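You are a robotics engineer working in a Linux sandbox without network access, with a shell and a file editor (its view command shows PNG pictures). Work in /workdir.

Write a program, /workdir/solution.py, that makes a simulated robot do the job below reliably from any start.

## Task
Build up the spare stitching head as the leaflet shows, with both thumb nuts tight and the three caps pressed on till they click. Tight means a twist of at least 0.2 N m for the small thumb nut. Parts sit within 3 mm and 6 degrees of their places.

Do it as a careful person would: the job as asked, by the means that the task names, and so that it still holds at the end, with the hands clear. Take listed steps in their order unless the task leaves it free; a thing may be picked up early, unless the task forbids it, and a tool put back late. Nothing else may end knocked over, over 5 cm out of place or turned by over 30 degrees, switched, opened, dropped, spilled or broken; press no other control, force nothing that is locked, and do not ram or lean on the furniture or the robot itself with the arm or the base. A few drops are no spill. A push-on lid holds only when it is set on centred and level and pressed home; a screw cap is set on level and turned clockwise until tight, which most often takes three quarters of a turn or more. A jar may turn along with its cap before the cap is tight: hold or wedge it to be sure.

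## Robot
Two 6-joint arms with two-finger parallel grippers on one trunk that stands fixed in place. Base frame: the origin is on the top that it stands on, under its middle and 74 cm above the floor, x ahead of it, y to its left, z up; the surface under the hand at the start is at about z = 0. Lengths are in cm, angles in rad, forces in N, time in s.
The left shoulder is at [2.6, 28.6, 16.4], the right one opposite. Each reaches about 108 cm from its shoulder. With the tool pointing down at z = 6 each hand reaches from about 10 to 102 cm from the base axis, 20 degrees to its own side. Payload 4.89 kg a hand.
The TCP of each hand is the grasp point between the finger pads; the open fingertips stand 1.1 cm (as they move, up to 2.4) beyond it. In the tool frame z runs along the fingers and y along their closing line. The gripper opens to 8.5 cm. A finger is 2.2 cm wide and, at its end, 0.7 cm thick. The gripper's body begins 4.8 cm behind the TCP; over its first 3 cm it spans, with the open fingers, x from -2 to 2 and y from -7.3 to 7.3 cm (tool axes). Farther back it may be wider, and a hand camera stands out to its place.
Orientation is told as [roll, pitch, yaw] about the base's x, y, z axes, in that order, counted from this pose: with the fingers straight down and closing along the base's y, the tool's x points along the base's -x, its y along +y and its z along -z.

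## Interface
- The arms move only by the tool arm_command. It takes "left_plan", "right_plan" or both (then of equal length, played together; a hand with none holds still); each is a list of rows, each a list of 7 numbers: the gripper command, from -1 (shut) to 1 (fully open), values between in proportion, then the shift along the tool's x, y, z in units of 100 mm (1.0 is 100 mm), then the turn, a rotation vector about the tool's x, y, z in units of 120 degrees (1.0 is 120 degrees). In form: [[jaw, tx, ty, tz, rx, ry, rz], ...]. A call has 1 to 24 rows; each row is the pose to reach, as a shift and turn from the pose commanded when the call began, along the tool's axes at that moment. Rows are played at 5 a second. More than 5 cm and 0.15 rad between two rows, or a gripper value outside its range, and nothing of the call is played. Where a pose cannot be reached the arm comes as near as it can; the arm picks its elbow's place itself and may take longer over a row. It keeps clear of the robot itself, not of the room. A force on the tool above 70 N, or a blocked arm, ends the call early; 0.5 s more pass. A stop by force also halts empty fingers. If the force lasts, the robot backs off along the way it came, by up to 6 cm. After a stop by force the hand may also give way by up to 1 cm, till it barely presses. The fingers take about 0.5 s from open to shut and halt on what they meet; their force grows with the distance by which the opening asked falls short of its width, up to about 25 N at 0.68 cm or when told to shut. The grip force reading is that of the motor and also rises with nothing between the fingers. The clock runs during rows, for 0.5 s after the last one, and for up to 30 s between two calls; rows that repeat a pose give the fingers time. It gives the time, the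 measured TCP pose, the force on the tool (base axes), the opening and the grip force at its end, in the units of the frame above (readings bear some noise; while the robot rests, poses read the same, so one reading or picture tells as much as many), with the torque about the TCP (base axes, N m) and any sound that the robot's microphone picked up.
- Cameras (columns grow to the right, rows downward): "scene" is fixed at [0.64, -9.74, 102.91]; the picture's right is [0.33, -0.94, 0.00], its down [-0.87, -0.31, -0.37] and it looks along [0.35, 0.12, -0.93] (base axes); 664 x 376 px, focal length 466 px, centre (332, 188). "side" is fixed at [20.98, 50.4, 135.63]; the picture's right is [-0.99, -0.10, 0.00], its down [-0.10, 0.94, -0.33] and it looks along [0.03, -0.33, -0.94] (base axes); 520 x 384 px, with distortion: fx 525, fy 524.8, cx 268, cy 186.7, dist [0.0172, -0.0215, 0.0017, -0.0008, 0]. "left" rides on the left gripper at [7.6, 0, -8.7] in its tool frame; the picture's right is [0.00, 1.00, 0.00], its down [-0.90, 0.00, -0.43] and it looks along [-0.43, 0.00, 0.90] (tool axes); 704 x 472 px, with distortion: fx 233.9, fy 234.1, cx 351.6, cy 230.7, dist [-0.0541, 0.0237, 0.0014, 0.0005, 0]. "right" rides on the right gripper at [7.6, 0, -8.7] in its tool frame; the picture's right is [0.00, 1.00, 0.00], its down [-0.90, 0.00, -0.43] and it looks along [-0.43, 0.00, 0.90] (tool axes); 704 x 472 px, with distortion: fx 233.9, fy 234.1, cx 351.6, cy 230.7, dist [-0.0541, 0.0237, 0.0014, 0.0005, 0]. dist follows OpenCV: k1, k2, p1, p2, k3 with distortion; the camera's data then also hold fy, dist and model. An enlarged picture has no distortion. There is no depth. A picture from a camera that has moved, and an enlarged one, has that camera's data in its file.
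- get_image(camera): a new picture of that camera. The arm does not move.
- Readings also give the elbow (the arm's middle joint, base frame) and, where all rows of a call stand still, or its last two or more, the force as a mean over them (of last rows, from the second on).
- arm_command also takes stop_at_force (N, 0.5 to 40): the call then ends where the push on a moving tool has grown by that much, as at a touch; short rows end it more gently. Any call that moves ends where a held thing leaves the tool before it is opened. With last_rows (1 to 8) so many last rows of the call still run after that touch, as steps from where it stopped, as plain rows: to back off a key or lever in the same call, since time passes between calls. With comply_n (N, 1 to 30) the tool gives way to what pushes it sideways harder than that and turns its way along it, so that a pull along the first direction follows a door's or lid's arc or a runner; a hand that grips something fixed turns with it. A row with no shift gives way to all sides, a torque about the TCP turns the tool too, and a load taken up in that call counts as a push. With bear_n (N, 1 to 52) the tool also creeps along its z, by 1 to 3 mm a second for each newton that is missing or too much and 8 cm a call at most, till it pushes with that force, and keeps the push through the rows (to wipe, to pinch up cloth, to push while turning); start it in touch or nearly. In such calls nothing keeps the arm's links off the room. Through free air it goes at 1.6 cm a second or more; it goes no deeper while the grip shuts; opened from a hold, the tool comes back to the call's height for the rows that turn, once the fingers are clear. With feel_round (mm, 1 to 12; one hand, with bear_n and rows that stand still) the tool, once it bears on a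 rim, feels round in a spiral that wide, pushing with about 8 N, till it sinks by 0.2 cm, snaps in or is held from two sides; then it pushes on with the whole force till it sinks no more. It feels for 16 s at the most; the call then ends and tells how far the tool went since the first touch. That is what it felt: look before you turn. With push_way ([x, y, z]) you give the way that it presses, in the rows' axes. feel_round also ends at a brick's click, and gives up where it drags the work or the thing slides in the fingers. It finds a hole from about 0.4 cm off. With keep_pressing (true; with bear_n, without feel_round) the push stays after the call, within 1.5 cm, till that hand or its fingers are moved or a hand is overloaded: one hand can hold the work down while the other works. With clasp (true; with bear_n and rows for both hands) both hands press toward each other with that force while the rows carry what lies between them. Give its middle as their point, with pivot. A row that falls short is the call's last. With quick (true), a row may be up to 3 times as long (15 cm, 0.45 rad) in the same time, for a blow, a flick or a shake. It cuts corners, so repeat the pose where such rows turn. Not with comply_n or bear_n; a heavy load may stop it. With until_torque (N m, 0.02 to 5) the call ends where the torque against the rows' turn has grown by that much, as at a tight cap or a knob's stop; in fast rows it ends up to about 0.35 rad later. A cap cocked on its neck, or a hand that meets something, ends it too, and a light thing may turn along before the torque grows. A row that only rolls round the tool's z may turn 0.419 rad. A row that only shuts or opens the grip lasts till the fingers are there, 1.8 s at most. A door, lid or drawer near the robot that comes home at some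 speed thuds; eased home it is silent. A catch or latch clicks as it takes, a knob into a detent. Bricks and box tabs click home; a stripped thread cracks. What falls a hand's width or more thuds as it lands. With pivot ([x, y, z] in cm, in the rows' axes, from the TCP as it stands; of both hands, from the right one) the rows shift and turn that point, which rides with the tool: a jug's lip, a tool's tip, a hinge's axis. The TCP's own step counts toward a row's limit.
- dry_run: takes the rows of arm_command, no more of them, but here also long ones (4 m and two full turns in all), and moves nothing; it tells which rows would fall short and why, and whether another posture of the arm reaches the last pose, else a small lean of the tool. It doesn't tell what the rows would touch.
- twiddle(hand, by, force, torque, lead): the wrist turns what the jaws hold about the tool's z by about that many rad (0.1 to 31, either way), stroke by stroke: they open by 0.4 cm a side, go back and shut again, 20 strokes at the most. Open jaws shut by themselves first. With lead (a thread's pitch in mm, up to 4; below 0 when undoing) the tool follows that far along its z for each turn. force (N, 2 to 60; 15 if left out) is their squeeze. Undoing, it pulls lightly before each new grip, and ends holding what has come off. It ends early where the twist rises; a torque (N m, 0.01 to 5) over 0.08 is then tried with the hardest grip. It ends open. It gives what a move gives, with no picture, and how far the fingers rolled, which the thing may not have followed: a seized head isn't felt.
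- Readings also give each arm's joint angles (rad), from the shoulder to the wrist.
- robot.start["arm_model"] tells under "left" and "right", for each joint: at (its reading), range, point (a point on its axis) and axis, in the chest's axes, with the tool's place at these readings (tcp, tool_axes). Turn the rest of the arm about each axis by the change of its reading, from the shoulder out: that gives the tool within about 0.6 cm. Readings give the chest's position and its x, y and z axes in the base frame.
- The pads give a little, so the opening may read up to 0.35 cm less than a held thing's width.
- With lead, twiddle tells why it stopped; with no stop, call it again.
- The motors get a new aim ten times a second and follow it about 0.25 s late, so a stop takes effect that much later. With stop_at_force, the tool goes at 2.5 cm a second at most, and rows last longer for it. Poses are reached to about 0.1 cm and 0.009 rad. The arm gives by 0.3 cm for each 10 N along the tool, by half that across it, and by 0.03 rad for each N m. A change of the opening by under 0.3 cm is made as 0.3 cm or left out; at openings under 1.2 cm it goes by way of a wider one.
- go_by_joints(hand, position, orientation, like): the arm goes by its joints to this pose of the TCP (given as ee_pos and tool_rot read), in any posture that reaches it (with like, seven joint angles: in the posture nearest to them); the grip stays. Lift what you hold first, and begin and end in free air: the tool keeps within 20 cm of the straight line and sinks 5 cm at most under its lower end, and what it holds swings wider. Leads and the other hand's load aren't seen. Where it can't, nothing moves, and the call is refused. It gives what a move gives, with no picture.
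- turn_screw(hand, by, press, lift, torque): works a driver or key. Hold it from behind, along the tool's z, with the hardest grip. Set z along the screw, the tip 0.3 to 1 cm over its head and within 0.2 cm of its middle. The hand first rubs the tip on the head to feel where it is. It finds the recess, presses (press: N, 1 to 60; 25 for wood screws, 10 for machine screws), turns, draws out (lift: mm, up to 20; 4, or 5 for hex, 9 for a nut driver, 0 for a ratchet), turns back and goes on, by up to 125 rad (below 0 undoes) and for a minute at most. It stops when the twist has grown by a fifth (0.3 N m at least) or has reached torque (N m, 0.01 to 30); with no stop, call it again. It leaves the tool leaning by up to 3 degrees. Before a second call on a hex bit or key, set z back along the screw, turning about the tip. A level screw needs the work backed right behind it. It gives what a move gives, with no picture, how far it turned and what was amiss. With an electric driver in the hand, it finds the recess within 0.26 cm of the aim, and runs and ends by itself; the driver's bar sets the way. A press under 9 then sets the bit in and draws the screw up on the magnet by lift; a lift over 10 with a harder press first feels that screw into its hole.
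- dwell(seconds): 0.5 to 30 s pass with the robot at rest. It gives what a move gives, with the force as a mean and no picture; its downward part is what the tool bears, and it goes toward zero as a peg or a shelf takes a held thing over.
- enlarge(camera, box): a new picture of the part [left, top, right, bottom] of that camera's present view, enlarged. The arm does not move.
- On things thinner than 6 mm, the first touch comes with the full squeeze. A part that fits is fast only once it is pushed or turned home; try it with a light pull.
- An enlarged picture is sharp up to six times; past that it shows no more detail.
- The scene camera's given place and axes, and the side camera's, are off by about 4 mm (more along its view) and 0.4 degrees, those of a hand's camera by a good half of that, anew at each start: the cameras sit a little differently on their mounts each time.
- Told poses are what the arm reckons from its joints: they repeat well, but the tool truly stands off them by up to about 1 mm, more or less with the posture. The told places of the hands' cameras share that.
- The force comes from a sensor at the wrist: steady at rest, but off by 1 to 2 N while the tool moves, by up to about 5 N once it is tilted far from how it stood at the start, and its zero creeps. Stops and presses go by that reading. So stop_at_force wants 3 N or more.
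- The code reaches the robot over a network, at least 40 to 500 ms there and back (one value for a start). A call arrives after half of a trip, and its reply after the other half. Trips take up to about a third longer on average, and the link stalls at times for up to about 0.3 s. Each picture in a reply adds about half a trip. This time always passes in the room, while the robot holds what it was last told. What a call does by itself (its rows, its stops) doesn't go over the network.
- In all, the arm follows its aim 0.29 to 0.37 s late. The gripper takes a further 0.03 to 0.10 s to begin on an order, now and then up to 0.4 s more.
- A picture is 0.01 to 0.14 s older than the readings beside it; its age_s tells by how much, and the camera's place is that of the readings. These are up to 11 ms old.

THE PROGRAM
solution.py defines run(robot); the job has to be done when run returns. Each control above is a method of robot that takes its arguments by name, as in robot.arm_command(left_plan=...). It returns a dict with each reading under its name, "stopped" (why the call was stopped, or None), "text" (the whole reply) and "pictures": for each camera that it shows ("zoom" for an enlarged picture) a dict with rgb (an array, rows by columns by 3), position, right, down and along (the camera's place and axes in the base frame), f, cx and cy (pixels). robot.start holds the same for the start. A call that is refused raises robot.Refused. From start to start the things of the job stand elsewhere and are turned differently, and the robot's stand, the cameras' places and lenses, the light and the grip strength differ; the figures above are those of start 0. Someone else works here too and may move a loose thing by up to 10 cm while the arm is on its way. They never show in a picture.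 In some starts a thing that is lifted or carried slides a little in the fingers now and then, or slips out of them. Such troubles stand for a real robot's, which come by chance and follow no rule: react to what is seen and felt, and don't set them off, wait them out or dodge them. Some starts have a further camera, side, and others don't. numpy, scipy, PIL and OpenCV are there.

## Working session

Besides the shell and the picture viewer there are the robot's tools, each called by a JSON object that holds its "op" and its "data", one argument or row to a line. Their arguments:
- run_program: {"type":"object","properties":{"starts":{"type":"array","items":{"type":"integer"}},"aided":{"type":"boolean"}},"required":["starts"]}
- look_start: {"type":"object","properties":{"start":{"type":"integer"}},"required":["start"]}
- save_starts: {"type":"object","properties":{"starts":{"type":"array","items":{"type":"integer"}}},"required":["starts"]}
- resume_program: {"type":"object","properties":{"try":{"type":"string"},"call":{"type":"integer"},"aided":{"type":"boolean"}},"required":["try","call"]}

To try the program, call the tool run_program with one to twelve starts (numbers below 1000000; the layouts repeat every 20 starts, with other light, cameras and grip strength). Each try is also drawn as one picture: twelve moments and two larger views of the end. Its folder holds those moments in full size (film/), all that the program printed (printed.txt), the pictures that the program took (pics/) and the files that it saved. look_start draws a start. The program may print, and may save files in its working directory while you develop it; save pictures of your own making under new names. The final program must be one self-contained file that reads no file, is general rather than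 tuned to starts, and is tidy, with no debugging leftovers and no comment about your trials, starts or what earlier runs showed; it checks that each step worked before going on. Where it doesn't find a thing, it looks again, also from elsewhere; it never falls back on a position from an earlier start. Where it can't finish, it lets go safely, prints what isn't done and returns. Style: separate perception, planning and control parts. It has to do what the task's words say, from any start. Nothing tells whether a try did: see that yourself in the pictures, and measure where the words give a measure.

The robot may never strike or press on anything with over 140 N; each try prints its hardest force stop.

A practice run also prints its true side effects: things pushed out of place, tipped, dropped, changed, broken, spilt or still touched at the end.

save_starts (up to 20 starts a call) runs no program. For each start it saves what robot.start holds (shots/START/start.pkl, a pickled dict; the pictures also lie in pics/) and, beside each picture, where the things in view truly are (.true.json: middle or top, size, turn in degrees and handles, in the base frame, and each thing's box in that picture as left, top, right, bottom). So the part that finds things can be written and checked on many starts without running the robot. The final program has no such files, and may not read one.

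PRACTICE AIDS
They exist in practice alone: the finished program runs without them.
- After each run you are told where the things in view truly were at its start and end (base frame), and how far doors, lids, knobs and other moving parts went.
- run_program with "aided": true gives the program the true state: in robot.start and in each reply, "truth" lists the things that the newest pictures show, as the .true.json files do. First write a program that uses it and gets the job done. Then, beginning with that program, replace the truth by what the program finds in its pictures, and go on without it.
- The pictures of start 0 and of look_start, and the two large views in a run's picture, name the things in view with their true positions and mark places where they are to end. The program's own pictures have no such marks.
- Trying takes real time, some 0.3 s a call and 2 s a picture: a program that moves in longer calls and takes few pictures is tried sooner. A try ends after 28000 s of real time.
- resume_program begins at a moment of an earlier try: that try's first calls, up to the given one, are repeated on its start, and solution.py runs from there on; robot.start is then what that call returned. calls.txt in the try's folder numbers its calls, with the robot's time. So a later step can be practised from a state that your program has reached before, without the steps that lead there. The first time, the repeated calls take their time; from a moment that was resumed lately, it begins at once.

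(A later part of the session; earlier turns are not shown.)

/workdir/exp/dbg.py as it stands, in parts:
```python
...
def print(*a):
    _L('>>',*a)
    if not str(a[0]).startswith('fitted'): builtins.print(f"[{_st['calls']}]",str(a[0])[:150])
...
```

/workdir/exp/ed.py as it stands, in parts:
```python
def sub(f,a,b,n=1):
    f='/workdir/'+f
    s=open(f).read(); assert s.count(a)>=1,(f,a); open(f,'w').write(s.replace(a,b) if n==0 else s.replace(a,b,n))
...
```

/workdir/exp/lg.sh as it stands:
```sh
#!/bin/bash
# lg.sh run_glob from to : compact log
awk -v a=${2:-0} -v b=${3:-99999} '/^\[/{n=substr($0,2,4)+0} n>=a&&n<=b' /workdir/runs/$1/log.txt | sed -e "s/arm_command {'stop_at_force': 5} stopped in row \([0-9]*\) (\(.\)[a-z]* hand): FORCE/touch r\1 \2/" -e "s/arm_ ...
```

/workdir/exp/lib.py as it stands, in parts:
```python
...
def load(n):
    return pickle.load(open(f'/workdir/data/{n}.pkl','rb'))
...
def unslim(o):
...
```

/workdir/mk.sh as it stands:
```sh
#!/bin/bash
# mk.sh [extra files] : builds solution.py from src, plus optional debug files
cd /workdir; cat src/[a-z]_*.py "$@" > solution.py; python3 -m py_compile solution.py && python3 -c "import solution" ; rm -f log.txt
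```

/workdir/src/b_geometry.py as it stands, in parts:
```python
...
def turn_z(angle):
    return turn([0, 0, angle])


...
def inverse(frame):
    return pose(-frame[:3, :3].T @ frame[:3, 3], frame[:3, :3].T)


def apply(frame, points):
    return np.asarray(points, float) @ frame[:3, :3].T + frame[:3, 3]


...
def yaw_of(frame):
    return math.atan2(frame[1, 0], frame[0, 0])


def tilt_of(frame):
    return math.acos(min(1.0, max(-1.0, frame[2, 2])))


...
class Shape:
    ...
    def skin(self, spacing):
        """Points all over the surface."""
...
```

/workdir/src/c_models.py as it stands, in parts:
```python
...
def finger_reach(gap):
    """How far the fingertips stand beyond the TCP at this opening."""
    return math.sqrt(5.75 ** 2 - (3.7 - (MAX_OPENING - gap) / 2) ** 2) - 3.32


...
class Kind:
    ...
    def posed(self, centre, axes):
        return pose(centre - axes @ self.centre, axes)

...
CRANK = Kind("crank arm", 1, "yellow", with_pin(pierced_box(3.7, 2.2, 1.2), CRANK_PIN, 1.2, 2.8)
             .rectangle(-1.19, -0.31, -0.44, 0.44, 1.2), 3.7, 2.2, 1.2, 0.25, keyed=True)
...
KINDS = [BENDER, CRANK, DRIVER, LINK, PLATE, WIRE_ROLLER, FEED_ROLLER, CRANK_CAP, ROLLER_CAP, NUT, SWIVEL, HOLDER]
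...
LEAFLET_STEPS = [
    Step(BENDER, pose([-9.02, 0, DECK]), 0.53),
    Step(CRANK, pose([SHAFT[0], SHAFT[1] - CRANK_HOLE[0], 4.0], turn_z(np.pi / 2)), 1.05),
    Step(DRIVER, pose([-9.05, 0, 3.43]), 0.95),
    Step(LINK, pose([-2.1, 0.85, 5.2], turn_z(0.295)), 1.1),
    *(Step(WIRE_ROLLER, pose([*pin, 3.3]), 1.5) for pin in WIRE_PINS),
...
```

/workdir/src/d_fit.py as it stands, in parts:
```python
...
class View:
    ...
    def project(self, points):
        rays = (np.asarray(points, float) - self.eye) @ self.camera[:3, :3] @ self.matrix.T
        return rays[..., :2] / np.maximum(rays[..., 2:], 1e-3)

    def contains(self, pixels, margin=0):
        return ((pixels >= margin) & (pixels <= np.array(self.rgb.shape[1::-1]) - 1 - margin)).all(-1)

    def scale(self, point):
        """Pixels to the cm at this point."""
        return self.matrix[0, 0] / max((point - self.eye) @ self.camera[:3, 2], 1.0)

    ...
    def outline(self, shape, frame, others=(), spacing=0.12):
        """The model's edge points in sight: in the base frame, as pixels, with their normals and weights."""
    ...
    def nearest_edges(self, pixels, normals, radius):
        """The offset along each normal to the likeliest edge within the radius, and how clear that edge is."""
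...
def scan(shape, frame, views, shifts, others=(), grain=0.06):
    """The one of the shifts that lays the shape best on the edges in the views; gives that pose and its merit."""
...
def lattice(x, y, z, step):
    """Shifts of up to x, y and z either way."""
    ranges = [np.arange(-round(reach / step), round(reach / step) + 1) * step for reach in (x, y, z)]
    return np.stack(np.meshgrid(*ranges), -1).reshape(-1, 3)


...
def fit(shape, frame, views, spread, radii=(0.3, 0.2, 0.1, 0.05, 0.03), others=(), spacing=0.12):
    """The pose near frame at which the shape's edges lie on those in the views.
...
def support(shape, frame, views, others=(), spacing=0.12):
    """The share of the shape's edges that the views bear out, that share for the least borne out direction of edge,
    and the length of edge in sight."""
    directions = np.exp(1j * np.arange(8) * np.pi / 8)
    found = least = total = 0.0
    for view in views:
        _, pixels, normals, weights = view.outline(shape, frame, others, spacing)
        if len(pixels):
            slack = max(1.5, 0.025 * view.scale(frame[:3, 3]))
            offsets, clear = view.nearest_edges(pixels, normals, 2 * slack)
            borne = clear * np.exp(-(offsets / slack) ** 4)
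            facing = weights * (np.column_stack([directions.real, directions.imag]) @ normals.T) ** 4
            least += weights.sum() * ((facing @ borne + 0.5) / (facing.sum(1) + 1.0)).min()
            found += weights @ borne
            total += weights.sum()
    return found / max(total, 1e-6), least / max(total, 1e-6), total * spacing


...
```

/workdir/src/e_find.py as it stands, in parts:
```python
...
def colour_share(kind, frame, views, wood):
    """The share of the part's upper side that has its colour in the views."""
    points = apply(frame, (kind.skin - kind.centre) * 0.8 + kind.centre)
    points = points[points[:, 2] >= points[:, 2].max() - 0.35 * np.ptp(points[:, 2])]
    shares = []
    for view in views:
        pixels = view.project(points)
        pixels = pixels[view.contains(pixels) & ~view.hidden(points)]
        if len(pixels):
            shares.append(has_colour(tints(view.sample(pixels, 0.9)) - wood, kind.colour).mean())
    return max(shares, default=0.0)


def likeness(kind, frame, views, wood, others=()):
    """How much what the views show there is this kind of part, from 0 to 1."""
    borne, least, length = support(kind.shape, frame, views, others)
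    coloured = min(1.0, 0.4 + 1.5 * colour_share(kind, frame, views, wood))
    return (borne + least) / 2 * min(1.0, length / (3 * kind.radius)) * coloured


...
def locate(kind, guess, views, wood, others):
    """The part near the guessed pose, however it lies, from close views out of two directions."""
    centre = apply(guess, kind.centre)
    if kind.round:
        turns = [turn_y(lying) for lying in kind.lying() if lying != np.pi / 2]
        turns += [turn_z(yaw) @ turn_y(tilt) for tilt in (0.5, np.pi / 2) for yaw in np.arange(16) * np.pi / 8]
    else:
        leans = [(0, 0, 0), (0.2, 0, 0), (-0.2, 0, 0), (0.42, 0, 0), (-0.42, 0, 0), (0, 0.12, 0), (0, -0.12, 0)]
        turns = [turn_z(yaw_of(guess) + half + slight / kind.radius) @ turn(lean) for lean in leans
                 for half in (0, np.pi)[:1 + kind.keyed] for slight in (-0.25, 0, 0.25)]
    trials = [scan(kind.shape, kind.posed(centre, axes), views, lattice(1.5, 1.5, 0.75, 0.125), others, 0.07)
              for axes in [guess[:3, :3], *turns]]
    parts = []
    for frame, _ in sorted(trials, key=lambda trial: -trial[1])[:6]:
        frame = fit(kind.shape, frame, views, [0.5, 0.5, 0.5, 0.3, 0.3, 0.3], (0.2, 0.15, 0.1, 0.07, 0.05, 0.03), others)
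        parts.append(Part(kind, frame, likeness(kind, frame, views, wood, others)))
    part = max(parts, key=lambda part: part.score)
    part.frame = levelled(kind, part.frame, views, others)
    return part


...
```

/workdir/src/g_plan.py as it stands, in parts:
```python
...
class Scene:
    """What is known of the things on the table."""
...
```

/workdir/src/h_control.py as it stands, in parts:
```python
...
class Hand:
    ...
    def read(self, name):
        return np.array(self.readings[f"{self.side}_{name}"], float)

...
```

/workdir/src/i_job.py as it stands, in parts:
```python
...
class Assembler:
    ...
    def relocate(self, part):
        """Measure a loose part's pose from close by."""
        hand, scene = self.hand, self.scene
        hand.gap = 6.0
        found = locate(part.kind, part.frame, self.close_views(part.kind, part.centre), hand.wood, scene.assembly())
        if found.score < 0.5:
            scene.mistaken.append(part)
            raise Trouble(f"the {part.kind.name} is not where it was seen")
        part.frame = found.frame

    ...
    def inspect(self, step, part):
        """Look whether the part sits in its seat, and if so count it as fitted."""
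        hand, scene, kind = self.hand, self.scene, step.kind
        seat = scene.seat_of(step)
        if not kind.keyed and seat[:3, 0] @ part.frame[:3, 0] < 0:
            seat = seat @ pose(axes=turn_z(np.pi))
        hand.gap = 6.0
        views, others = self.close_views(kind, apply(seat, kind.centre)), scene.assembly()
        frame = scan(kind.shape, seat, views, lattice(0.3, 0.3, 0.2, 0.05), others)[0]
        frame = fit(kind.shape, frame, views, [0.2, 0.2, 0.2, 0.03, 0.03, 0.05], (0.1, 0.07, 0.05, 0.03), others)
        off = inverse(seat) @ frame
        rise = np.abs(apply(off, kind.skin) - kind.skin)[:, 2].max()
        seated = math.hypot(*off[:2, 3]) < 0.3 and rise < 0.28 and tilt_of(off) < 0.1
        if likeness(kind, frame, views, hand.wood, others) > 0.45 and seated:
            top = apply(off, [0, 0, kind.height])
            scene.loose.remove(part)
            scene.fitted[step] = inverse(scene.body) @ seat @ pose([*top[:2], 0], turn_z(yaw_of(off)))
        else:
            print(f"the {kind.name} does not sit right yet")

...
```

View /workdir/v/a.png

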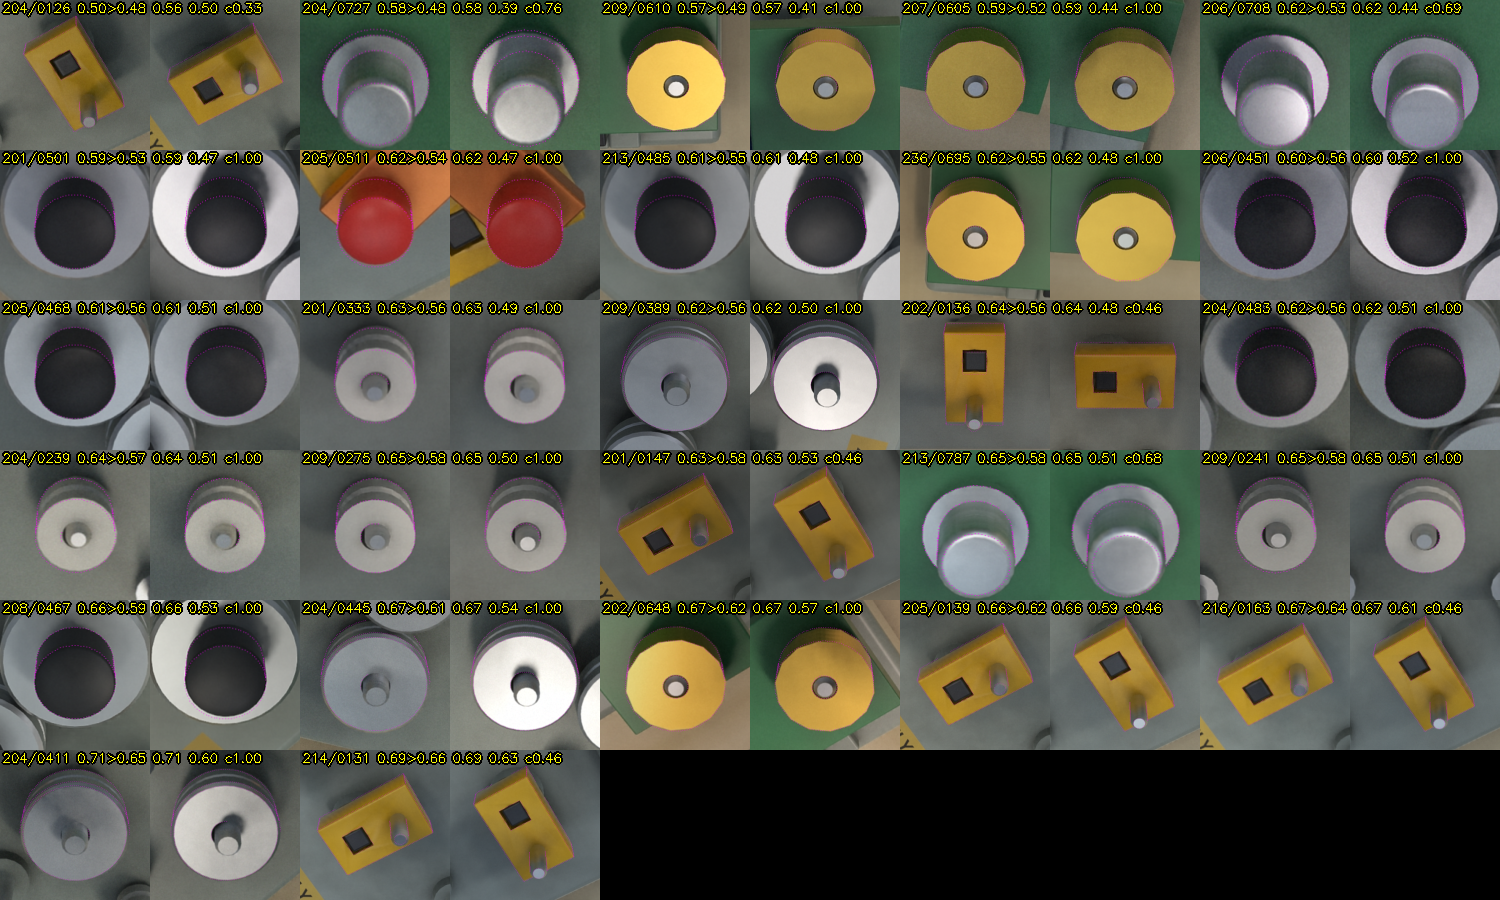

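```bash
cd /workdir; export OMP_NUM_THREADS=1; cat > exp/e40.py <<'EOF'
exec(open('/workdir/exp/ed.py').read())
f='src/e_find.py'
sub(f,'''    points = apply(frame, (kind.skin - kind.centre) * 0.8 + kind.centre)
''','''    points = apply(frame, (kind.skin[kind.skin[:, 2] <= kind.height] - kind.centre) * 0.8 + kind.centre)
''')
EOF
cat exp/ed.py; python3 exp/e40.py
cat > exp/neg.py <<'EOF'
exec(open('/workdir/exp/lib.py').read())
import re,os
from multiprocessing import Pool
def mk(slackcm,strided):
    def support(shape, frame, views, others=(), spacing=0.12):
        directions = np.exp(1j * np.arange(8) * np.pi / 8)
        found = least = total = 0.0
        for view in views:
            _, pixels, normals, weights = view.outline(shape, frame, others, spacing)
            if len(pixels):
                slack = max(1.5, slackcm * view.scale(frame[:3, 3]))
                offsets, clear = view.nearest_edges(pixels, normals, 2 * slack)
                borne = clear * np.exp(-(offsets / slack) ** 4)
                facing = weights * (np.column_stack([directions.real, directions.imag]) @ normals.T) ** 4
                least += weights.sum() * ((facing @ borne + 0.5) / (facing.sum(1) + 1.0)).min()
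                found += weights @ borne
                total += weights.sum()
        return found / max(total, 1e-6), least / max(total, 1e-6), total * spacing
    return support
def insp(kind,seat,views,wood,others):
    frame = scan(kind.shape, seat, views, lattice(0.3, 0.3, 0.2, 0.05), others)[0]
    frame = fit(kind.shape, frame, views, [0.2, 0.2, 0.2, 0.03, 0.03, 0.05], (0.1, 0.07, 0.05, 0.03), others)
    off = inverse(seat) @ frame
    rise = np.abs(apply(off, kind.skin) - kind.skin)[:, 2].max()
    seated = math.hypot(*off[:2, 3]) < 0.3 and rise < 0.28 and tilt_of(off) < 0.1
    return frame,seated
def one(f):
    global support
    cv2.setNumThreads(1)
    k,fr,views,wood,others=unslim(pickle.load(open(f,'rb')))
    body=others[0][1];n=len(others)-1;out=[]
    def sc(k,fr,oth):
        global support
        r=[]
        for s in (0.025,0.04):
            support=mk(s,0);r.append(likeness(k,fr,views,wood,oth))
        return r
    out.append(('pos',k.name,True,*sc(k,fr,others),f))
    oth=others+[(k.shape,fr)]
    for st in LEAFLET_STEPS[n+1:n+3]:
        seat=body@st.seat
        if all(v.contains(v.project(apply(seat,st.kind.centre)),30) for v in views):
            g,seated=insp(st.kind,seat,views,wood,oth)
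            out.append(('neg',st.kind.name,seated,*sc(st.kind,g,oth),f))
    return out
fs=sorted(glob.glob('/workdir/runs/01[78]_*/*_inspect.pkl'))
with Pool(2) as p: r=sum(p.map(one,fs),[])
for k in KINDS:
    for w in ('pos','neg'):
        a=np.array([x[3:5] for x in r if x[0]==w and x[1]==k.name and x[2]])
        if len(a): print(k.name,w,len(a),'min',a.min(0),'med',np.median(a,0),'max',a.max(0))
EOF
time python3 exp/neg.py
```

```text
def sub(f,a,b,n=1):
    f='/workdir/'+f
    s=open(f).read(); assert s.count(a)>=1,(f,a); open(f,'w').write(s.replace(a,b) if n==0 else s.replace(a,b,n))
def between(f,a,b,new):
    f='/workdir/'+f
    s=open(f).read(); i=s.index(a); j=s.index(b,i) if b else len(s); open(f,'w').write(s[:i]+new+s[j:])
bender bar pos 19 min [0.54 0.54] med [0.7 0.7] max [0.87 0.87]
crank arm pos 16 min [0.53 0.63] med [0.71 0.85] max [0.82 0.91]
driver bar pos 16 min [0.73 0.73] med [0.79 0.8 ] max [0.96 0.96]
driver bar neg 8 min [0.15 0.15] med [0.17 0.17] max [0.19 0.19]
drive link pos 16 min [0.72 0.72] med [0.81 0.82] max [0.88 0.89]
drive link neg 8 min [0.05 0.06] med [0.06 0.09] max [0.09 0.12]
face plate pos 13 min [0.65 0.66] med [0.87 0.86] max [0.91 0.9 ]
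wire roller pos 46 min [0.56 0.7 ] med [0.92 0.94] max [0.96 0.97]
wire roller neg 9 min [0.03 0.05] med [0.1  0.13] max [0.16 0.2 ]
feed roller pos 29 min [0.56 0.69] med [0.86 0.89] max [0.91 0.93]
feed roller neg 16 min [0.05 0.06] med [0.08 0.1 ] max [0.12 0.16]
crank cap pos 13 min [0.54 0.63] med [0.74 0.84] max [0.83 0.92]
roller cap pos 27 min [0.53 0.57] med [0.71 0.74] max [0.82 0.82]
roller cap neg 5 min [0.04 0.05] med [0.04 0.06] max [0.07 0.08]
thumb nut pos 26 min [0.49 0.69] med [0.8  0.89] max [0.87 0.92]
thumb nut neg 16 min [0.03 0.03] med [0.05 0.05] max [0.07 0.07]
wire swivel pos 13 min [0.48 0.56] med [0.74 0.78] max [0.83 0.87]
wire swivel neg 6 min [0.02 0.03] med [0.04 0.05] max [0.06 0.07]
real	0m9.291s
user	0m16.163s
sys	0m1.472s
```

```bash
cd /workdir; export OMP_NUM_THREADS=1; cat > exp/e41.py <<'EOF'
exec(open('/workdir/exp/ed.py').read())
sub('src/d_fit.py','max(1.5, 0.025 * view','max(1.5, 0.035 * view')
sub('src/i_job.py','hand.wood, others) > 0.45 and seated','hand.wood, others) > 0.36 and seated')
sub('src/i_job.py','found.score < 0.5','found.score < 0.45')
EOF
python3 exp/e41.py; time python3 exp/lc.py '01[78]_*' locate 0.68
```

```text
29 [0.21, 0.23, 0.23, 0.24, 0.24, 0.26, 0.26, 0.26, 0.29, 0.31, 0.33, 0.35, 0.35, 0.53, 0.59, 0.61, 0.62, 0.62, 0.62, 0.62, 0.63, 0.63, 0.65, 0.65, 0.67, 0.67, 0.69, 0.76, 0.8]
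real	0m21.669s
user	0m39.535s
sys	0m2.723s
```

View /workdir/v/a.png

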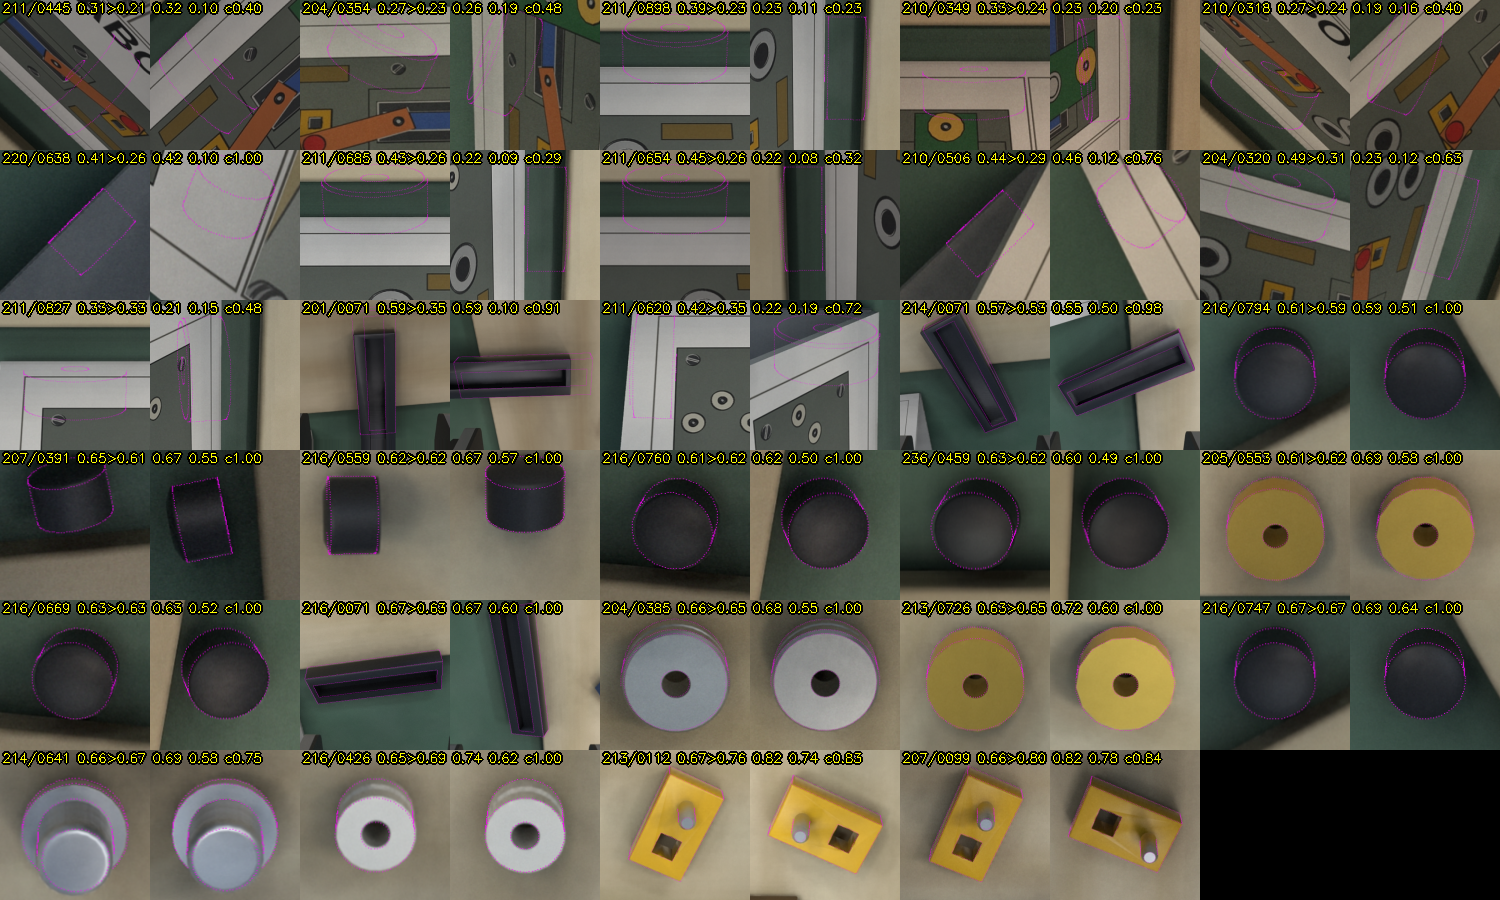

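```bash
cd /workdir; export OMP_NUM_THREADS=1; cat > exp/e42.py <<'EOF'
exec(open('/workdir/exp/ed.py').read())
sub('src/e_find.py','''    trials = [scan(kind.shape, kind.posed(centre, axes), views, lattice(1.5, 1.5, 0.75, 0.125), others, 0.07)
              for axes in [guess[:3, :3], *turns]]
''','''    shifts = lattice(max(1.5, 0.3 * kind.length), 1.5, 0.75, 0.125) @ turn_z(yaw_of(guess)).T
    trials = [scan(kind.shape, kind.posed(centre, axes), views, shifts, others, 0.07)
              for axes in [guess[:3, :3], *turns]]
''')
sub('src/i_job.py','found.score < 0.45','found.score < 0.44')
EOF
python3 exp/e42.py; cat > exp/lb.py <<'EOF'
exec(open('/workdir/exp/lib.py').read())
from multiprocessing import Pool
def one(f):
    cv2.setNumThreads(1)
    k,g,views,wood,others=unslim(pickle.load(open(f,'rb')))
    if k.round or k is CRANK: return None
    t=time.process_time();p=locate(k,g,views,wood,others)
    return f"{f.split('start')[1][:8]} {k.name[:6]} {p.score:.2f} {np.linalg.norm(p.centre-apply(g,k.centre)):.1f} {time.process_time()-t:.0f}s"
with Pool(2) as p: print('; '.join(filter(None,p.map(one,sorted(glob.glob('/workdir/runs/01[78]_*/*_locate.pkl'))))))
EOF
time python3 exp/lb.py
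```

```text
200/0071 bender 0.71 0.1 6s; 200/0137 driver 0.74 0.1 6s; 200/0176 drive  0.90 0.7 2s; 201/0071 bender 0.74 3.3 5s; 201/0155 driver 0.79 0.0 6s; 201/0207 driver 0.71 0.1 5s; 201/0240 drive  0.82 0.7 2s; 201/0625 face p 0.84 0.7 4s; 207/0065 bender 0.77 0.2 6s; 207/0138 driver 0.82 0.2 6s; 207/0176 drive  0.85 0.7 2s; 207/0543 face p 0.87 0.6 5s; 216/0071 bender 0.63 1.2 6s; 216/0105 bender 0.70 0.1 5s; 216/0171 driver 0.80 0.1 6s; 216/0211 drive  0.78 0.7 2s; 202/0071 bender 0.78 0.1 5s; 202/0144 driver 0.79 0.1 6s; 202/0184 drive  0.82 0.7 2s; 202/0511 face p 0.88 0.6 5s; 202/0550 face p 0.77 0.8 5s; 204/0065 bender 0.79 0.2 6s; 204/0139 driver 0.78 0.0 6s; 204/0179 drive  0.87 0.8 2s; 204/0596 face p 0.80 0.7 4s; 205/0071 bender 0.64 0.1 6s; 205/0147 driver 0.60 0.2 6s; 205/0187 drive  0.71 0.7 2s; 205/0519 face p 0.76 0.6 4s; 206/0071 bender 0.73 0.0 5s; 206/0112 bender 0.79 0.1 5s; 206/0178 driver 0.86 0.1 6s; 206/0218 drive  0.88 0.7 2s; 206/0566 face p 0.84 0.6 4s; 208/0071 bender 0.77 0.2 5s; 208/0143 driver 0.82 0.2 6s; 208/0182 drive  0.90 0.7 2s; 208/0513 face p 0.86 0.6 4s; 209/0071 bender 0.77 0.9 5s; 209/0138 driver 0.73 0.2 6s; 209/0182 drive  0.81 0.7 2s; 209/0512 face p 0.87 0.7 5s; 210/0071 bender 0.83 0.1 5s; 210/0139 driver 0.80 0.1 6s; 210/0178 drive  0.77 0.7 2s; 210/0627 face p 0.88 0.7 4s; 211/0071 bender 0.74 0.3 5s; 211/0111 bender 0.66 0.3 4s; 211/0193 driver 0.77 0.1 5s; 211/0233 drive  0.82 0.7 2s; 213/0071 bender 0.70 0.1 6s; 213/0146 driver 0.83 0.1 6s; 213/0186 drive  0.88 0.7 2s; 213/0656 face p 0.84 0.6 5s; 214/0071 bender 0.51 0.7 6s; 214/0139 driver 0.71 0.1 6s; 214/0179 drive  0.80 0.7 2s; 214/0535 face p 0.82 0.6 5s; 220/0071 bender 0.78 0.1 6s; 220/0137 driver 0.73 0.1 7s; 220/0176 drive  0.80 0.7 2s; 220/0763 face p 0.75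 0.7 4s; 236/0071 bender 0.73 0.9 5s; 236/0139 driver 0.84 0.1 6s; 236/0179 drive  0.73 0.8 2s; 236/0633 face p 0.84 0.6 5s
real	2m33.207s
user	4m17.165s
sys	0m43.826s
```

```bash
cd /workdir; for d in runs/01[678]_*; do echo "== $d"; n=$(grep -n "inspect bender" $d/log.txt | tail -1 | cut -d: -f1); head -$n $d/log.txt | grep -E "feel|inserted|inspect|measure_hold|stop_at_force" | sed -e "s/arm_command {'stop_at_force': 5} stopped in row \([0-9]*\) (\(.\)[a-z]* hand): FORCE/touch r\1 \2/" -e "s/arm_command {'bear_n': 10, 'feel_round': 3.5} the [a-z]* tool went since the first touch:/feel/" -e "s/| stopped in row 3 ([a-z]* hand): it sank and bears again, or is held from two sides/ok/" -e 's/  */ /g' | cut -c7-200 | grep -v measure_hold | tr '\n' ';' ; echo; done
```

```text
== runs/016_start103
touch r19 l;feel [0.06, 0.03, -0.46] ok;inserted [-0.03 0.01 -0.12]; inspect bender bar [-23.98 20.47 -3.46] 6.6 0.65 177; touch r18 l; feel [-0.01, -0.07, -0.52] ok; inserted [ 0.05 0.05 -0.18]; inspect bender bar [ 0.08 0.05 -0.13] 1.6 0.86 231; touch r18 l; feel [-0.03, -0.03, -0.61] ok; inserted [ 0.01 -0.01 -0.17]; inspect bender bar [ 0.01 -0.06 -0.06] 1.6 0.89 280;
== runs/017_start200
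touch r23 l;inserted [ 0.01 0.04 -0.03];inspect bender bar [ 0.04 -0.01 0.01] 2.9 0.78 153;
== runs/017_start201
 touch r19 l; feel [-0.02, 0.15, -0.66] ok; inserted [-0.17 0.01 -0.18]; inspect bender bar [ 0.05 -0.07 -0.03] 2.0 0.78 193;
== runs/017_start207
touch r20 r;feel [0.02, -0.1, -0.61] ok;inserted [ 0.01 0.05 -0.15];inspect bender bar [ 0.03 -0.05 -0.03] 2.5 0.82 147;
== runs/017_start216
touch r21 l;inserted [-0.02 0.02 0.21];inspect bender bar [-0.12 -0.06 0.33] 4.1 0.8 168; touch r18 l; feel [-0.03, -0.07, -0.63] ok; inserted [ 0.05 -0.01 -0.21]; inspect bender bar [ 0.04 -0.05 -0.01] 2.7 0.8 218;
== runs/018_start202
touch r18 l;feel [-0.06, 0.04, -0.61] ok;inserted [-0.06 -0.02 -0.13]; inspect bender bar [ 0.05 -0.07 -0.01] 2.5 0.82 306;
== runs/018_start204
touch r19 r;feel [0.05, -0.03, -0.52] ok;inserted [-0.02 -0.04 -0.11];inspect bender bar [-0.06 0.02 0.02] 2.7 0.77 286;
== runs/018_start205
touch r20 l;feel [0.04, -0.03, -0.4] ok;inserted [-0.05 0.03 -0.22]; inspect bender bar [ 0.02 -0.05 0.07] 4.1 0.84 331;
== runs/018_start206
touch r19 l;feel [0.06, 0.07, -0.32] ok;inserted [-0.01 0.02 0.12]; inspect bender bar [ 0.13 -0.06 0.29] 3.6 0.73 331; touch r19 l; feel [-0.05, -0.02, -0.58] | stops so far: 1, the hardest at 76 N | stopped in row 3 (left hand): the force on the tool passed its limit at 76 N (the readings are from after the stop); inserted [ 0.06 0. -0.12]; inspect bender bar [ 0.01 -0.05 -0.03] 2.3 0.78 396;
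== runs/018_start208
touch r23 l;inserted [-0.03 0.01 -0.1 ]; inspect bender bar [-0.02 0.02 -0.08] 2.3 0.83 297;
== runs/018_start209
touch r22 l;inserted [ 0.03 -0.02 -0.11];inspect bender bar [ 0.02 -0.02 -0.03] 2.5 0.72 265;
== runs/018_start210
touch r24 l;inserted [-0. 0.03 -0.15];inspect bender bar [-0.03 -0.06 -0.01] 2.3 0.84 296;
== runs/018_start211
touch r20 l;feel [0.0, 0.01, -0.4] ok;inserted [-0.09 -0. -0.25]; inspect bender bar [ 0.03 -0.11 0.12] 4.0 0.82 310; touch r18 l; feel [0.02, 0.34, -0.65] ok; inserted [-0.11 0.01 -0.16]; inspect bender bar [-0.01 -0.02 -0.07] 2.6 0.89 398;
== runs/018_start213
touch r18 l;feel [-0.03, 0.1, -0.6] ok;inserted [-0.14 -0.02 -0.14]; inspect bender bar [ 0. -0.05 0.03] 2.6 0.84 310;
== runs/018_start214
touch r19 l;feel [-0.03, -0.11, -0.35] ok;inserted [ 0.12 -0.03 0.05];inspect bender bar [ 0.06 -0.09 0.05] 2.8 0.82 312;
== runs/018_start220
touch r23 l;inserted [-0. -0.01 -0.05];inspect bender bar [-0.01 -0.05 0.01] 2.5 0.75 300;
== runs/018_start236
touch r18 l;feel [-0.13, 0.0, -0.59] ok;inserted [ 0.01 -0.08 -0.09];inspect bender bar [ 0.07 -0.06 -0.05] 1.7 0.74 316;
```

```bash
cd /workdir; grep -h -E "pressed|bear_n': (25|38|50)|inspect (roller|crank) cap" runs/018_start213/log.txt runs/018_start214/log.txt| cut -c1-220; ls runs/018_start213 | grep -v pkl; grep -h "inspect roller cap" runs/01[78]_*/log.txt | sed 's/.*cap//' | tr '\n' ';'; grep -h "heard" runs/01[78]_*/log.txt | grep -o "heard[^|]*" | sort | uniq -c
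```

```text
[ 476]   pressed 25 [33.83  7.01 10.15] True
[ 485]   inspect roller cap [-0.04 -0.    0.19] 0.5 0.61 828
[ 604]   inspect roller cap [0.01 0.02 0.03] 0.5 0.8 1012
[ 638]    arm_command {'bear_n': 25} heard: snap
[ 639]   pressed 25 [33.92 12.37 10.92] True
[ 648]   inspect crank cap [ 0.1  -0.09  0.05] 0.5 0.79 1085
[ 418]    arm_command {'bear_n': 25} heard: snap
[ 419]   pressed 25 [33.97  7.   10.13] True
[ 428]   inspect roller cap [-0.01  0.01  0.09] 0.6 0.83 791
[ 470]    arm_command {'bear_n': 25} heard: snap
[ 471]   pressed 25 [30.4   6.99 10.08] True
[ 480]   inspect roller cap [-0.01  0.02  0.02] 0.2 0.83 879
[ 515]   pressed 25 [33.98 12.24 11.08] False
[ 517]    arm_command {'bear_n': 38} heard: snap
[ 518]   pressed 38 [33.91 12.26 10.88] True
[ 527]   inspect crank cap [ 0.04 -0.1   0.1 ] 0.5 0.73 963
calls.txt
film
film.png
log.txt
pics
printed.txt
solution.py
 [0.03 0.01 0.09] 0.8 0.59 769; [-0.01 -0.01  0.06] 0.2 0.85 882; [-0.01  0.03 -0.02] 0.4 0.8 597; [ 0.03  0.02 -0.01] 0.5 0.8 659; [-0.02  0.02 -0.01] 0.4 0.72 930; [ 0.03 -0.02  0.06] 0.3 0.77 750; [0.03 0.03 0.  ] 0.4 0.76 818; [ 0.01 -0.02  0.09] 0.8 0.62 853; [ 0.01 -0.01  0.03] 0.4 0.73 938; [-0.02 -0.03  0.03] 0.2 0.86 777; [-0.02  0.02  0.09] 0.6 0.61 846; [-0.01 -0.03  0.06] 0.3 0.6 840; [0.   0.02 0.01] 0.2 0.78 914; [0.01 0.   0.03] 0.1 0.88 744; [-0.04 -0.02  0.06] 0.4 0.66 797; [-0.02 -0.    0.03] 0.4 0.84 712; [-0.01  0.03  0.05] 0.4 0.87 765; [0.01 0.01 0.03] 0.4 0.8 869; [-0.02 -0.01  0.03] 0.2 0.8 979; [-0.04 -0.    0.19] 0.5 0.61 828; [0.01 0.02 0.03] 0.5 0.8 1012; [-0.01  0.01  0.09] 0.6 0.83 791; [-0.01  0.02  0.02] 0.2 0.83 879; [-0.01  0.03 -0.02] 0.3 0.78 1145; [0.02 0.02 0.01] 0.2 0.79 1278; [0.01 0.02 0.01] 0.3 0.84 945; [ 0.01  0.05 -0.03] 0.5 0.73 1006;     35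 heard: snap
      5 heard: snap 
```

```bash
cd /workdir; exp/lg.sh 018_start213 440 606
```

```text
[ 440] picked right gap 3.1 cost -1.28 lean 34 op 1.68 F 42.1 held [ 0.18 -0. 2.17]
[ 447] put down [45.36 8.7 ] [0. 0. 1.]
[ 455] locate roller cap [44.43 7.03 1.81] moved [0.01 0.01 0. ] tilt 0 score 0.89
[ 463] picked right gap 3.1 cost -1.65 lean 0 op 1.68 F 42.1 held [-0.02 0. 2.08]
[ 467] measure_hold [-0.04 0.04 -0.03] [0. 0. 0.] 0.74
[ 468] measure_body [ 0.06 -0.01 0.01] 0.86
[ 470] touch r19 r
[ 470] inserted [-0.04 0.05 0.17]
[ 474] touch r11 r
[ 476] arm_command {} heard: snap
[ 476] pressed 25 [33.83 7.01 10.15] True
[ 485] inspect roller cap [-0.04 -0. 0.19] 0.5 0.61 828
[ 485] >> fitted the roller cap
[ 498] locate roller cap [19.23 -8.67 0.6 ] moved [-0.03 0.01 0.03] tilt 180 score 0.84
[ 499] dry left hand would fall short: row 20, 21 (row 20: the arm would meet the robot's body; short by 0.9 cm and 0.0 rad; no clear posture reaches the last po
[ 500] dry left hand would fall short: row 20, 21 (row 20: the arm would meet the robot's body; short by 0.9 cm and 0.0 rad; no clear posture reaches the last po
[ 501] dry left hand would fall short: row 18, 19 (row 18: the arm would meet the robot's body; short by 0.9 cm and 0.0 rad; no clear posture reaches the last po
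[ 502] dry left hand would fall short: row 22 (row 22: the arm would meet the robot's body; short by 4.5 cm and 0.0 rad; no clear posture reaches the last pose f
[ 510] picked left gap 3.1 cost -0.63 lean 34 op 1.68 F 42.0 held [-0.17 -0. 2.41]
[ 515] touch r4 l
[ 517] put down [25.76 -8.56] [1. 0. 0.]
[ 525] locate roller cap [27.41 -7.33 2.06] moved [-0.17 0.24 0.01] tilt 86 score 0.76
[ 533] picked left gap 2.6 cost -1.65 lean 0 op 1.19 F 41.9 held [ 0.03 -0. 2.01]
[ 538] touch r4 l
[ 540] put down [ 42.42 -13.87] [0.86 0.52 0. ]
[ 548] locate roller cap [ 42.21 -13.93 2.06] moved [-0.13 -0.02 0.02] tilt 86 score 0.74
[ 556] picked left gap 3.1 cost -1.3 lean 34 op 1.68 F 42.3 held [-0.15 -0. 2.15]
[ 565] put down [ 43.85 -12.98] [0. 0. 1.]
[ 573] locate roller cap [ 42.5 -13.93 1.79] moved [ 0.18 0.02 -0.02] tilt 0 score 0.83
[ 581] picked left gap 3.1 cost -1.65 lean 0 op 1.68 F 41.1 held [-0. -0. 2.03]
[ 585] measure_hold [-0.02 0.03 -0.08] [-0. 6.63 0. ] 0.73
[ 586] measure_body [ 0.08 -0.01 -0.02] 0.87
[ 590] measure_hold [ 0.05 -0.01 -0.01] [0. 0. 0.] 0.71
[ 591] measure_body [-0.03 0. -0. ] 0.89
[ 593] touch r15 l
[ 594] feel [-0.04, 0.01, -0.16] | heard: snap ok
[ 594] inserted [-0.03 -0.07 0.08]
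[ 604] inspect roller cap [0.01 0.02 0.03] 0.5 0.8 1012
[ 604] >> fitted the roller cap
```

```bash
cd /workdir; grep -n "heard" runs/0*/log.txt | grep -v "{'bear_n': [0-9]*} heard: snap$" | cut -c1-260; sed -n 465,480p runs/018_start213/calls.txt | cut -c1-200
```

```text
runs/018_start204/log.txt:129:[ 572]    arm_command {'bear_n': 10, 'feel_round': 3.5} the left tool went since the first touch: [-0.13, -0.06, -0.12] | heard: snap | stopped in row 3 (left hand): it sank and bears again, or is held from two sides
runs/018_start206/log.txt:228:[ 441]    arm_command {'bear_n': 25} heard: snap | stops so far: 1, the hardest at 76 N
runs/018_start206/log.txt:262:[ 489]    arm_command {'bear_n': 25} heard: snap | stops so far: 1, the hardest at 76 N
runs/018_start206/log.txt:299:[ 542]    arm_command {'bear_n': 25} heard: snap | stops so far: 1, the hardest at 76 N
runs/018_start213/log.txt:104:[ 476]    arm_command {} heard: snap
runs/018_start213/log.txt:130:[ 594]    arm_command {'bear_n': 10, 'feel_round': 3.5} the left tool went since the first touch: [-0.04, 0.01, -0.16] | heard: snap | stopped in row 3 (left hand): it sank and bears again, or is held from two sides
465 708.8 s dry_run
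466 710.8 s arm_command
467 710.9 s enlarge
468 711.1 s enlarge
469 712.7 s arm_command
470 717.2 s arm_command
471 719.0 s arm_command
472 720.6 s arm_command
473 722.4 s arm_command
474 725.1 s arm_command
475 728.8 s arm_command
476 730.4 s arm_command
477 731.9 s arm_command
478 732.1 s dry_run
479 732.2 s dry_run
480 734.0 s arm_command
```

```bash
cd /workdir; cat > exp/t_cap.py <<'EOF'


def run(robot):
    np.set_printoptions(precision=3,suppress=True)
    scene,readings=Scene(),dict(robot.start)
    if 'arm_model' not in robot.start: print(list(robot.start))
    def tr(tag):
        r=robot.get_image(camera='right')
        print(tag,[ {k:v for k,v in t.items() if k in('name','middle','top','size','position')} for t in r['truth'] if 'cap' in t['name']])
    def cmd(rows,**k):
        r=robot.arm_command(right_plan=rows,**k)
        print(k,r['right_ee_pos'],r['right_wrist_force'],[l for l in r['text'].splitlines() if 'heard' in l or 'stop' in l])
        return r
    print(robot.start['right_ee_pos'],robot.start['right_wrist_force'],[l for l in robot.start['text'].splitlines() if 'heard' in l or 'stop' in l])
    tr('start')
    cmd([[-1,0,0,-0.1,0,0,0]]*3); tr('up')
    for F in (25,38,50):
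        cmd([[-1,0,0,0.014*i,0,0,0] for i in range(1,20)],stop_at_force=5)
        cmd([[-1,0,0,0,0,0,0]]*14,bear_n=F); tr('down')
        cmd([[-1,0,0,-0.04*i,0,0,0] for i in range(1,7)]); tr('up')
EOF
./mk.sh exp/t_cap.py
```

```text
(no output)
```

{"op": "resume_program", "data": {
  "try": "018_start213",
  "call": 476,
  "aided": true
}}

```text
start 213: the program ran to its end; ended at 759 s after 18 calls; force stops 0; side effects: none; picture: runs/019_start213/film.png
truly, at the start (base frame, cm): stitching head body middle [32.1, 13.0, 5.0], turned -90.0 degrees; black bender bar middle [50.1, 43.6, 1.9], turned 87.0 degrees; blue driver bar middle [40.6, 40.0, 2.7], turned -90.0 degrees; yellow crank arm middle [49.1, 18.7, 2.6], turned 65.0 degrees; bronze drive link middle [27.1, 40.0, 2.3], turned -90.0 degrees; steel feed roller middle [46.0, -1.0, 1.9], turned -65.0 degrees; steel feed roller middle [51.4, -14.9, 1.9], turned 30.0 degrees; white wire roller middle [39.6, -8.0, 1.8], turned -90.0 degrees; white wire roller middle [48.9, -23.4, 1.8], turned -119.0 degrees; white wire roller middle [36.7, -10.0, 1.8], turned -5.0 degrees; green face plate middle [33.6, 40.0, 2.3], turned -90.0 degrees; wire swivel middle [43.8, 24.9, 2.4], turned -160.0 degrees; red crank cap middle [43.5, 14.6, 1.8], turned 116.0 degrees; black roller cap middle [19.2, -8.7, 0.6], turned 1.0 degrees; small thumb nut middle [33.0, -13.6, 1.9], turned -90.0 degrees; black roller cap middle [17.9, 5.4, 0.6], turned -6.0 degrees
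truly, at the end (base frame, cm): stitching head body middle [32.1, 13.0, 5.0], turned -90.0 degrees; black bender bar middle [32.1, 22.0, 4.9], turned 90.0 degrees; blue driver bar middle [32.1, 22.0, 6.1], turned -91.0 degrees; yellow crank arm middle [32.9, 12.4, 6.6], turned -90.0 degrees; bronze drive link middle [33.0, 15.2, 6.8], turned -72.0 degrees; steel feed roller middle [33.9, 7.1, 5.5], turned -51.0 degrees; steel feed roller middle [30.4, 7.1, 5.5], turned 23.0 degrees; white wire roller middle [31.2, 0.9, 5.1], turned -30.0 degrees; white wire roller middle [33.1, -1.2, 5.1], turned -13.0 degrees; white wire roller middle [33.0, 2.8, 5.1], turned 10.0 degrees; green face plate middle [33.6, 40.0, 2.3], turned -90.0 degrees; wire swivel middle [43.8, 24.9, 2.4], turned -160.0 degrees; red crank cap middle [43.5, 14.6, 1.8], turned 116.0 degrees; black roller cap middle [19.2, -8.7, 0.6], turned 1.0 degrees; small thumb nut middle [33.0, -13.6, 1.9], turned -90.0 degrees; black roller cap middle [33.9, 7.1, 7.0], turned -57.0 degrees
[33.82, 7.02, 10.14] [0.0, 0.9, 1.8] ['heard: snap']
start [{'name': 'red crank cap', 'size': [1.5, 1.5, 1.2]}, {'name': 'black roller cap', 'size': [1.7, 1.7, 1.2]}, {'name': 'black roller cap', 'size': [1.7, 1.7, 1.2]}]
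{} [33.8, 7.0, 11.15] [-0.2, 1.1, 1.0] []
up [{'name': 'red crank cap', 'size': [1.5, 1.5, 1.2]}, {'name': 'black roller cap', 'size': [1.7, 1.7, 1.2]}, {'name': 'black roller cap', 'size': [1.7, 1.7, 1.2]}]
{'stop_at_force': 5} [33.85, 7.03, 9.97] [-0.5, -0.3, 2.6] ["stopped in row 11 (right hand): the force on the tool changed by as much as was asked; the commanded pose now lies on the row's line, as far along as the tool got"]
{'bear_n': 25} [33.86, 7.04, 9.92] [-5.1, -5.6, 26.3] []
down [{'name': 'red crank cap', 'size': [1.5, 1.5, 1.2]}, {'name': 'black roller cap', 'size': [1.7, 1.7, 1.2]}, {'name': 'black roller cap', 'size': [1.7, 1.7, 1.2]}]
{} [33.83, 7.01, 11.32] [0.5, 0.8, 0.3] []
up [{'name': 'red crank cap', 'size': [1.5, 1.5, 1.2]}, {'name': 'black roller cap', 'size': [1.7, 1.7, 1.2]}, {'name': 'black roller cap', 'size': [1.7, 1.7, 1.2]}]
{'stop_at_force': 5} [33.81, 7.02, 9.99] [-0.3, 0.9, 2.5] ["stopped in row 12 (right hand): the force on the tool changed by as much as was asked; the commanded pose now lies on the row's line, as far along as the tool got"]
{'bear_n': 38} [33.81, 7.03, 9.91] [-7.0, -7.2, 38.1] []
down [{'name': 'red crank cap', 'size': [1.5, 1.5, 1.2]}, {'name': 'black roller cap', 'size': [1.7, 1.7, 1.2]}, {'name': 'black roller cap', 'size': [1.7, 1.7, 1.2]}]
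{} [33.81, 7.01, 10.85] [-0.2, 0.9, 1.1] []
up [{'name': 'red crank cap', 'size': [1.5, 1.5, 1.2]}, {'name': 'black roller cap', 'size': [1.7, 1.7, 1.2]}, {'name': 'black roller cap', 'size': [1.7, 1.7, 1.2]}]
{'stop_at_force': 5} [33.78, 7.0, 9.97] [-0.2, 0.9, 2.2] ["stopped in row 10 (right hand): the force on the tool changed by as much as was asked; the commanded pose now lies on the row's line, as far along as the tool got"]
{'bear_n': 50} [33.79, 7.0, 9.91] [-8.8, -9.4, 48.0] []
down [{'name': 'red crank cap', 'size': [1.5, 1.5, 1.2]}, {'name': 'black roller cap', 'size': [1.7, 1.7, 1.2]}, {'name': 'black roller cap', 'size': [1.7, 1.7, 1.2]}]
{} [33.8, 7.0, 10.34] [0.4, 1.2, 0.8] []
up [{'name': 'red crank cap', 'size': [1.5, 1.5, 1.2]}, {'name': 'black roller cap', 'size': [1.7, 1.7, 1.2]}, {'name': 'black roller cap', 'size': [1.7, 1.7, 1.2]}]
```

```bash
cd /workdir; cat > exp/t_cap.py <<'EOF'


def run(robot):
    np.set_printoptions(precision=3,suppress=True)
    def tr(tag):
        r=robot.get_image(camera='right')
        print(tag,[t for t in r['truth'] if 'roller cap' in t['name']][-1:])
    def cmd(rows,**k):
        r=robot.arm_command(right_plan=rows,**k)
        print(k,r['right_ee_pos'],r['right_opening'],r['right_wrist_force'],[l[:60] for l in r['text'].splitlines() if 'heard' in l or 'stop' in l])
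        return r
    tr('start')
    cmd([[-1,0,0,-0.1,0,0,0]]*3)
    r=cmd([[-0.3,0,0,0,0,0,0]]*4)
    dz=r['right_ee_pos'][2]-(6.35+0.3+finger_reach(1.7))
    cmd([[-0.3,0,0,dz/10*i/8,0,0,0] for i in range(1,9)],stop_at_force=5)
    cmd([[-1,0,0,0,0,0,0]]*4)
    for i in range(12):
        cmd([[-1,0,0,-0.008,0,0,0]]*4)
    tr('end')
EOF
./mk.sh exp/t_cap.py
```

```text
(no output)
```

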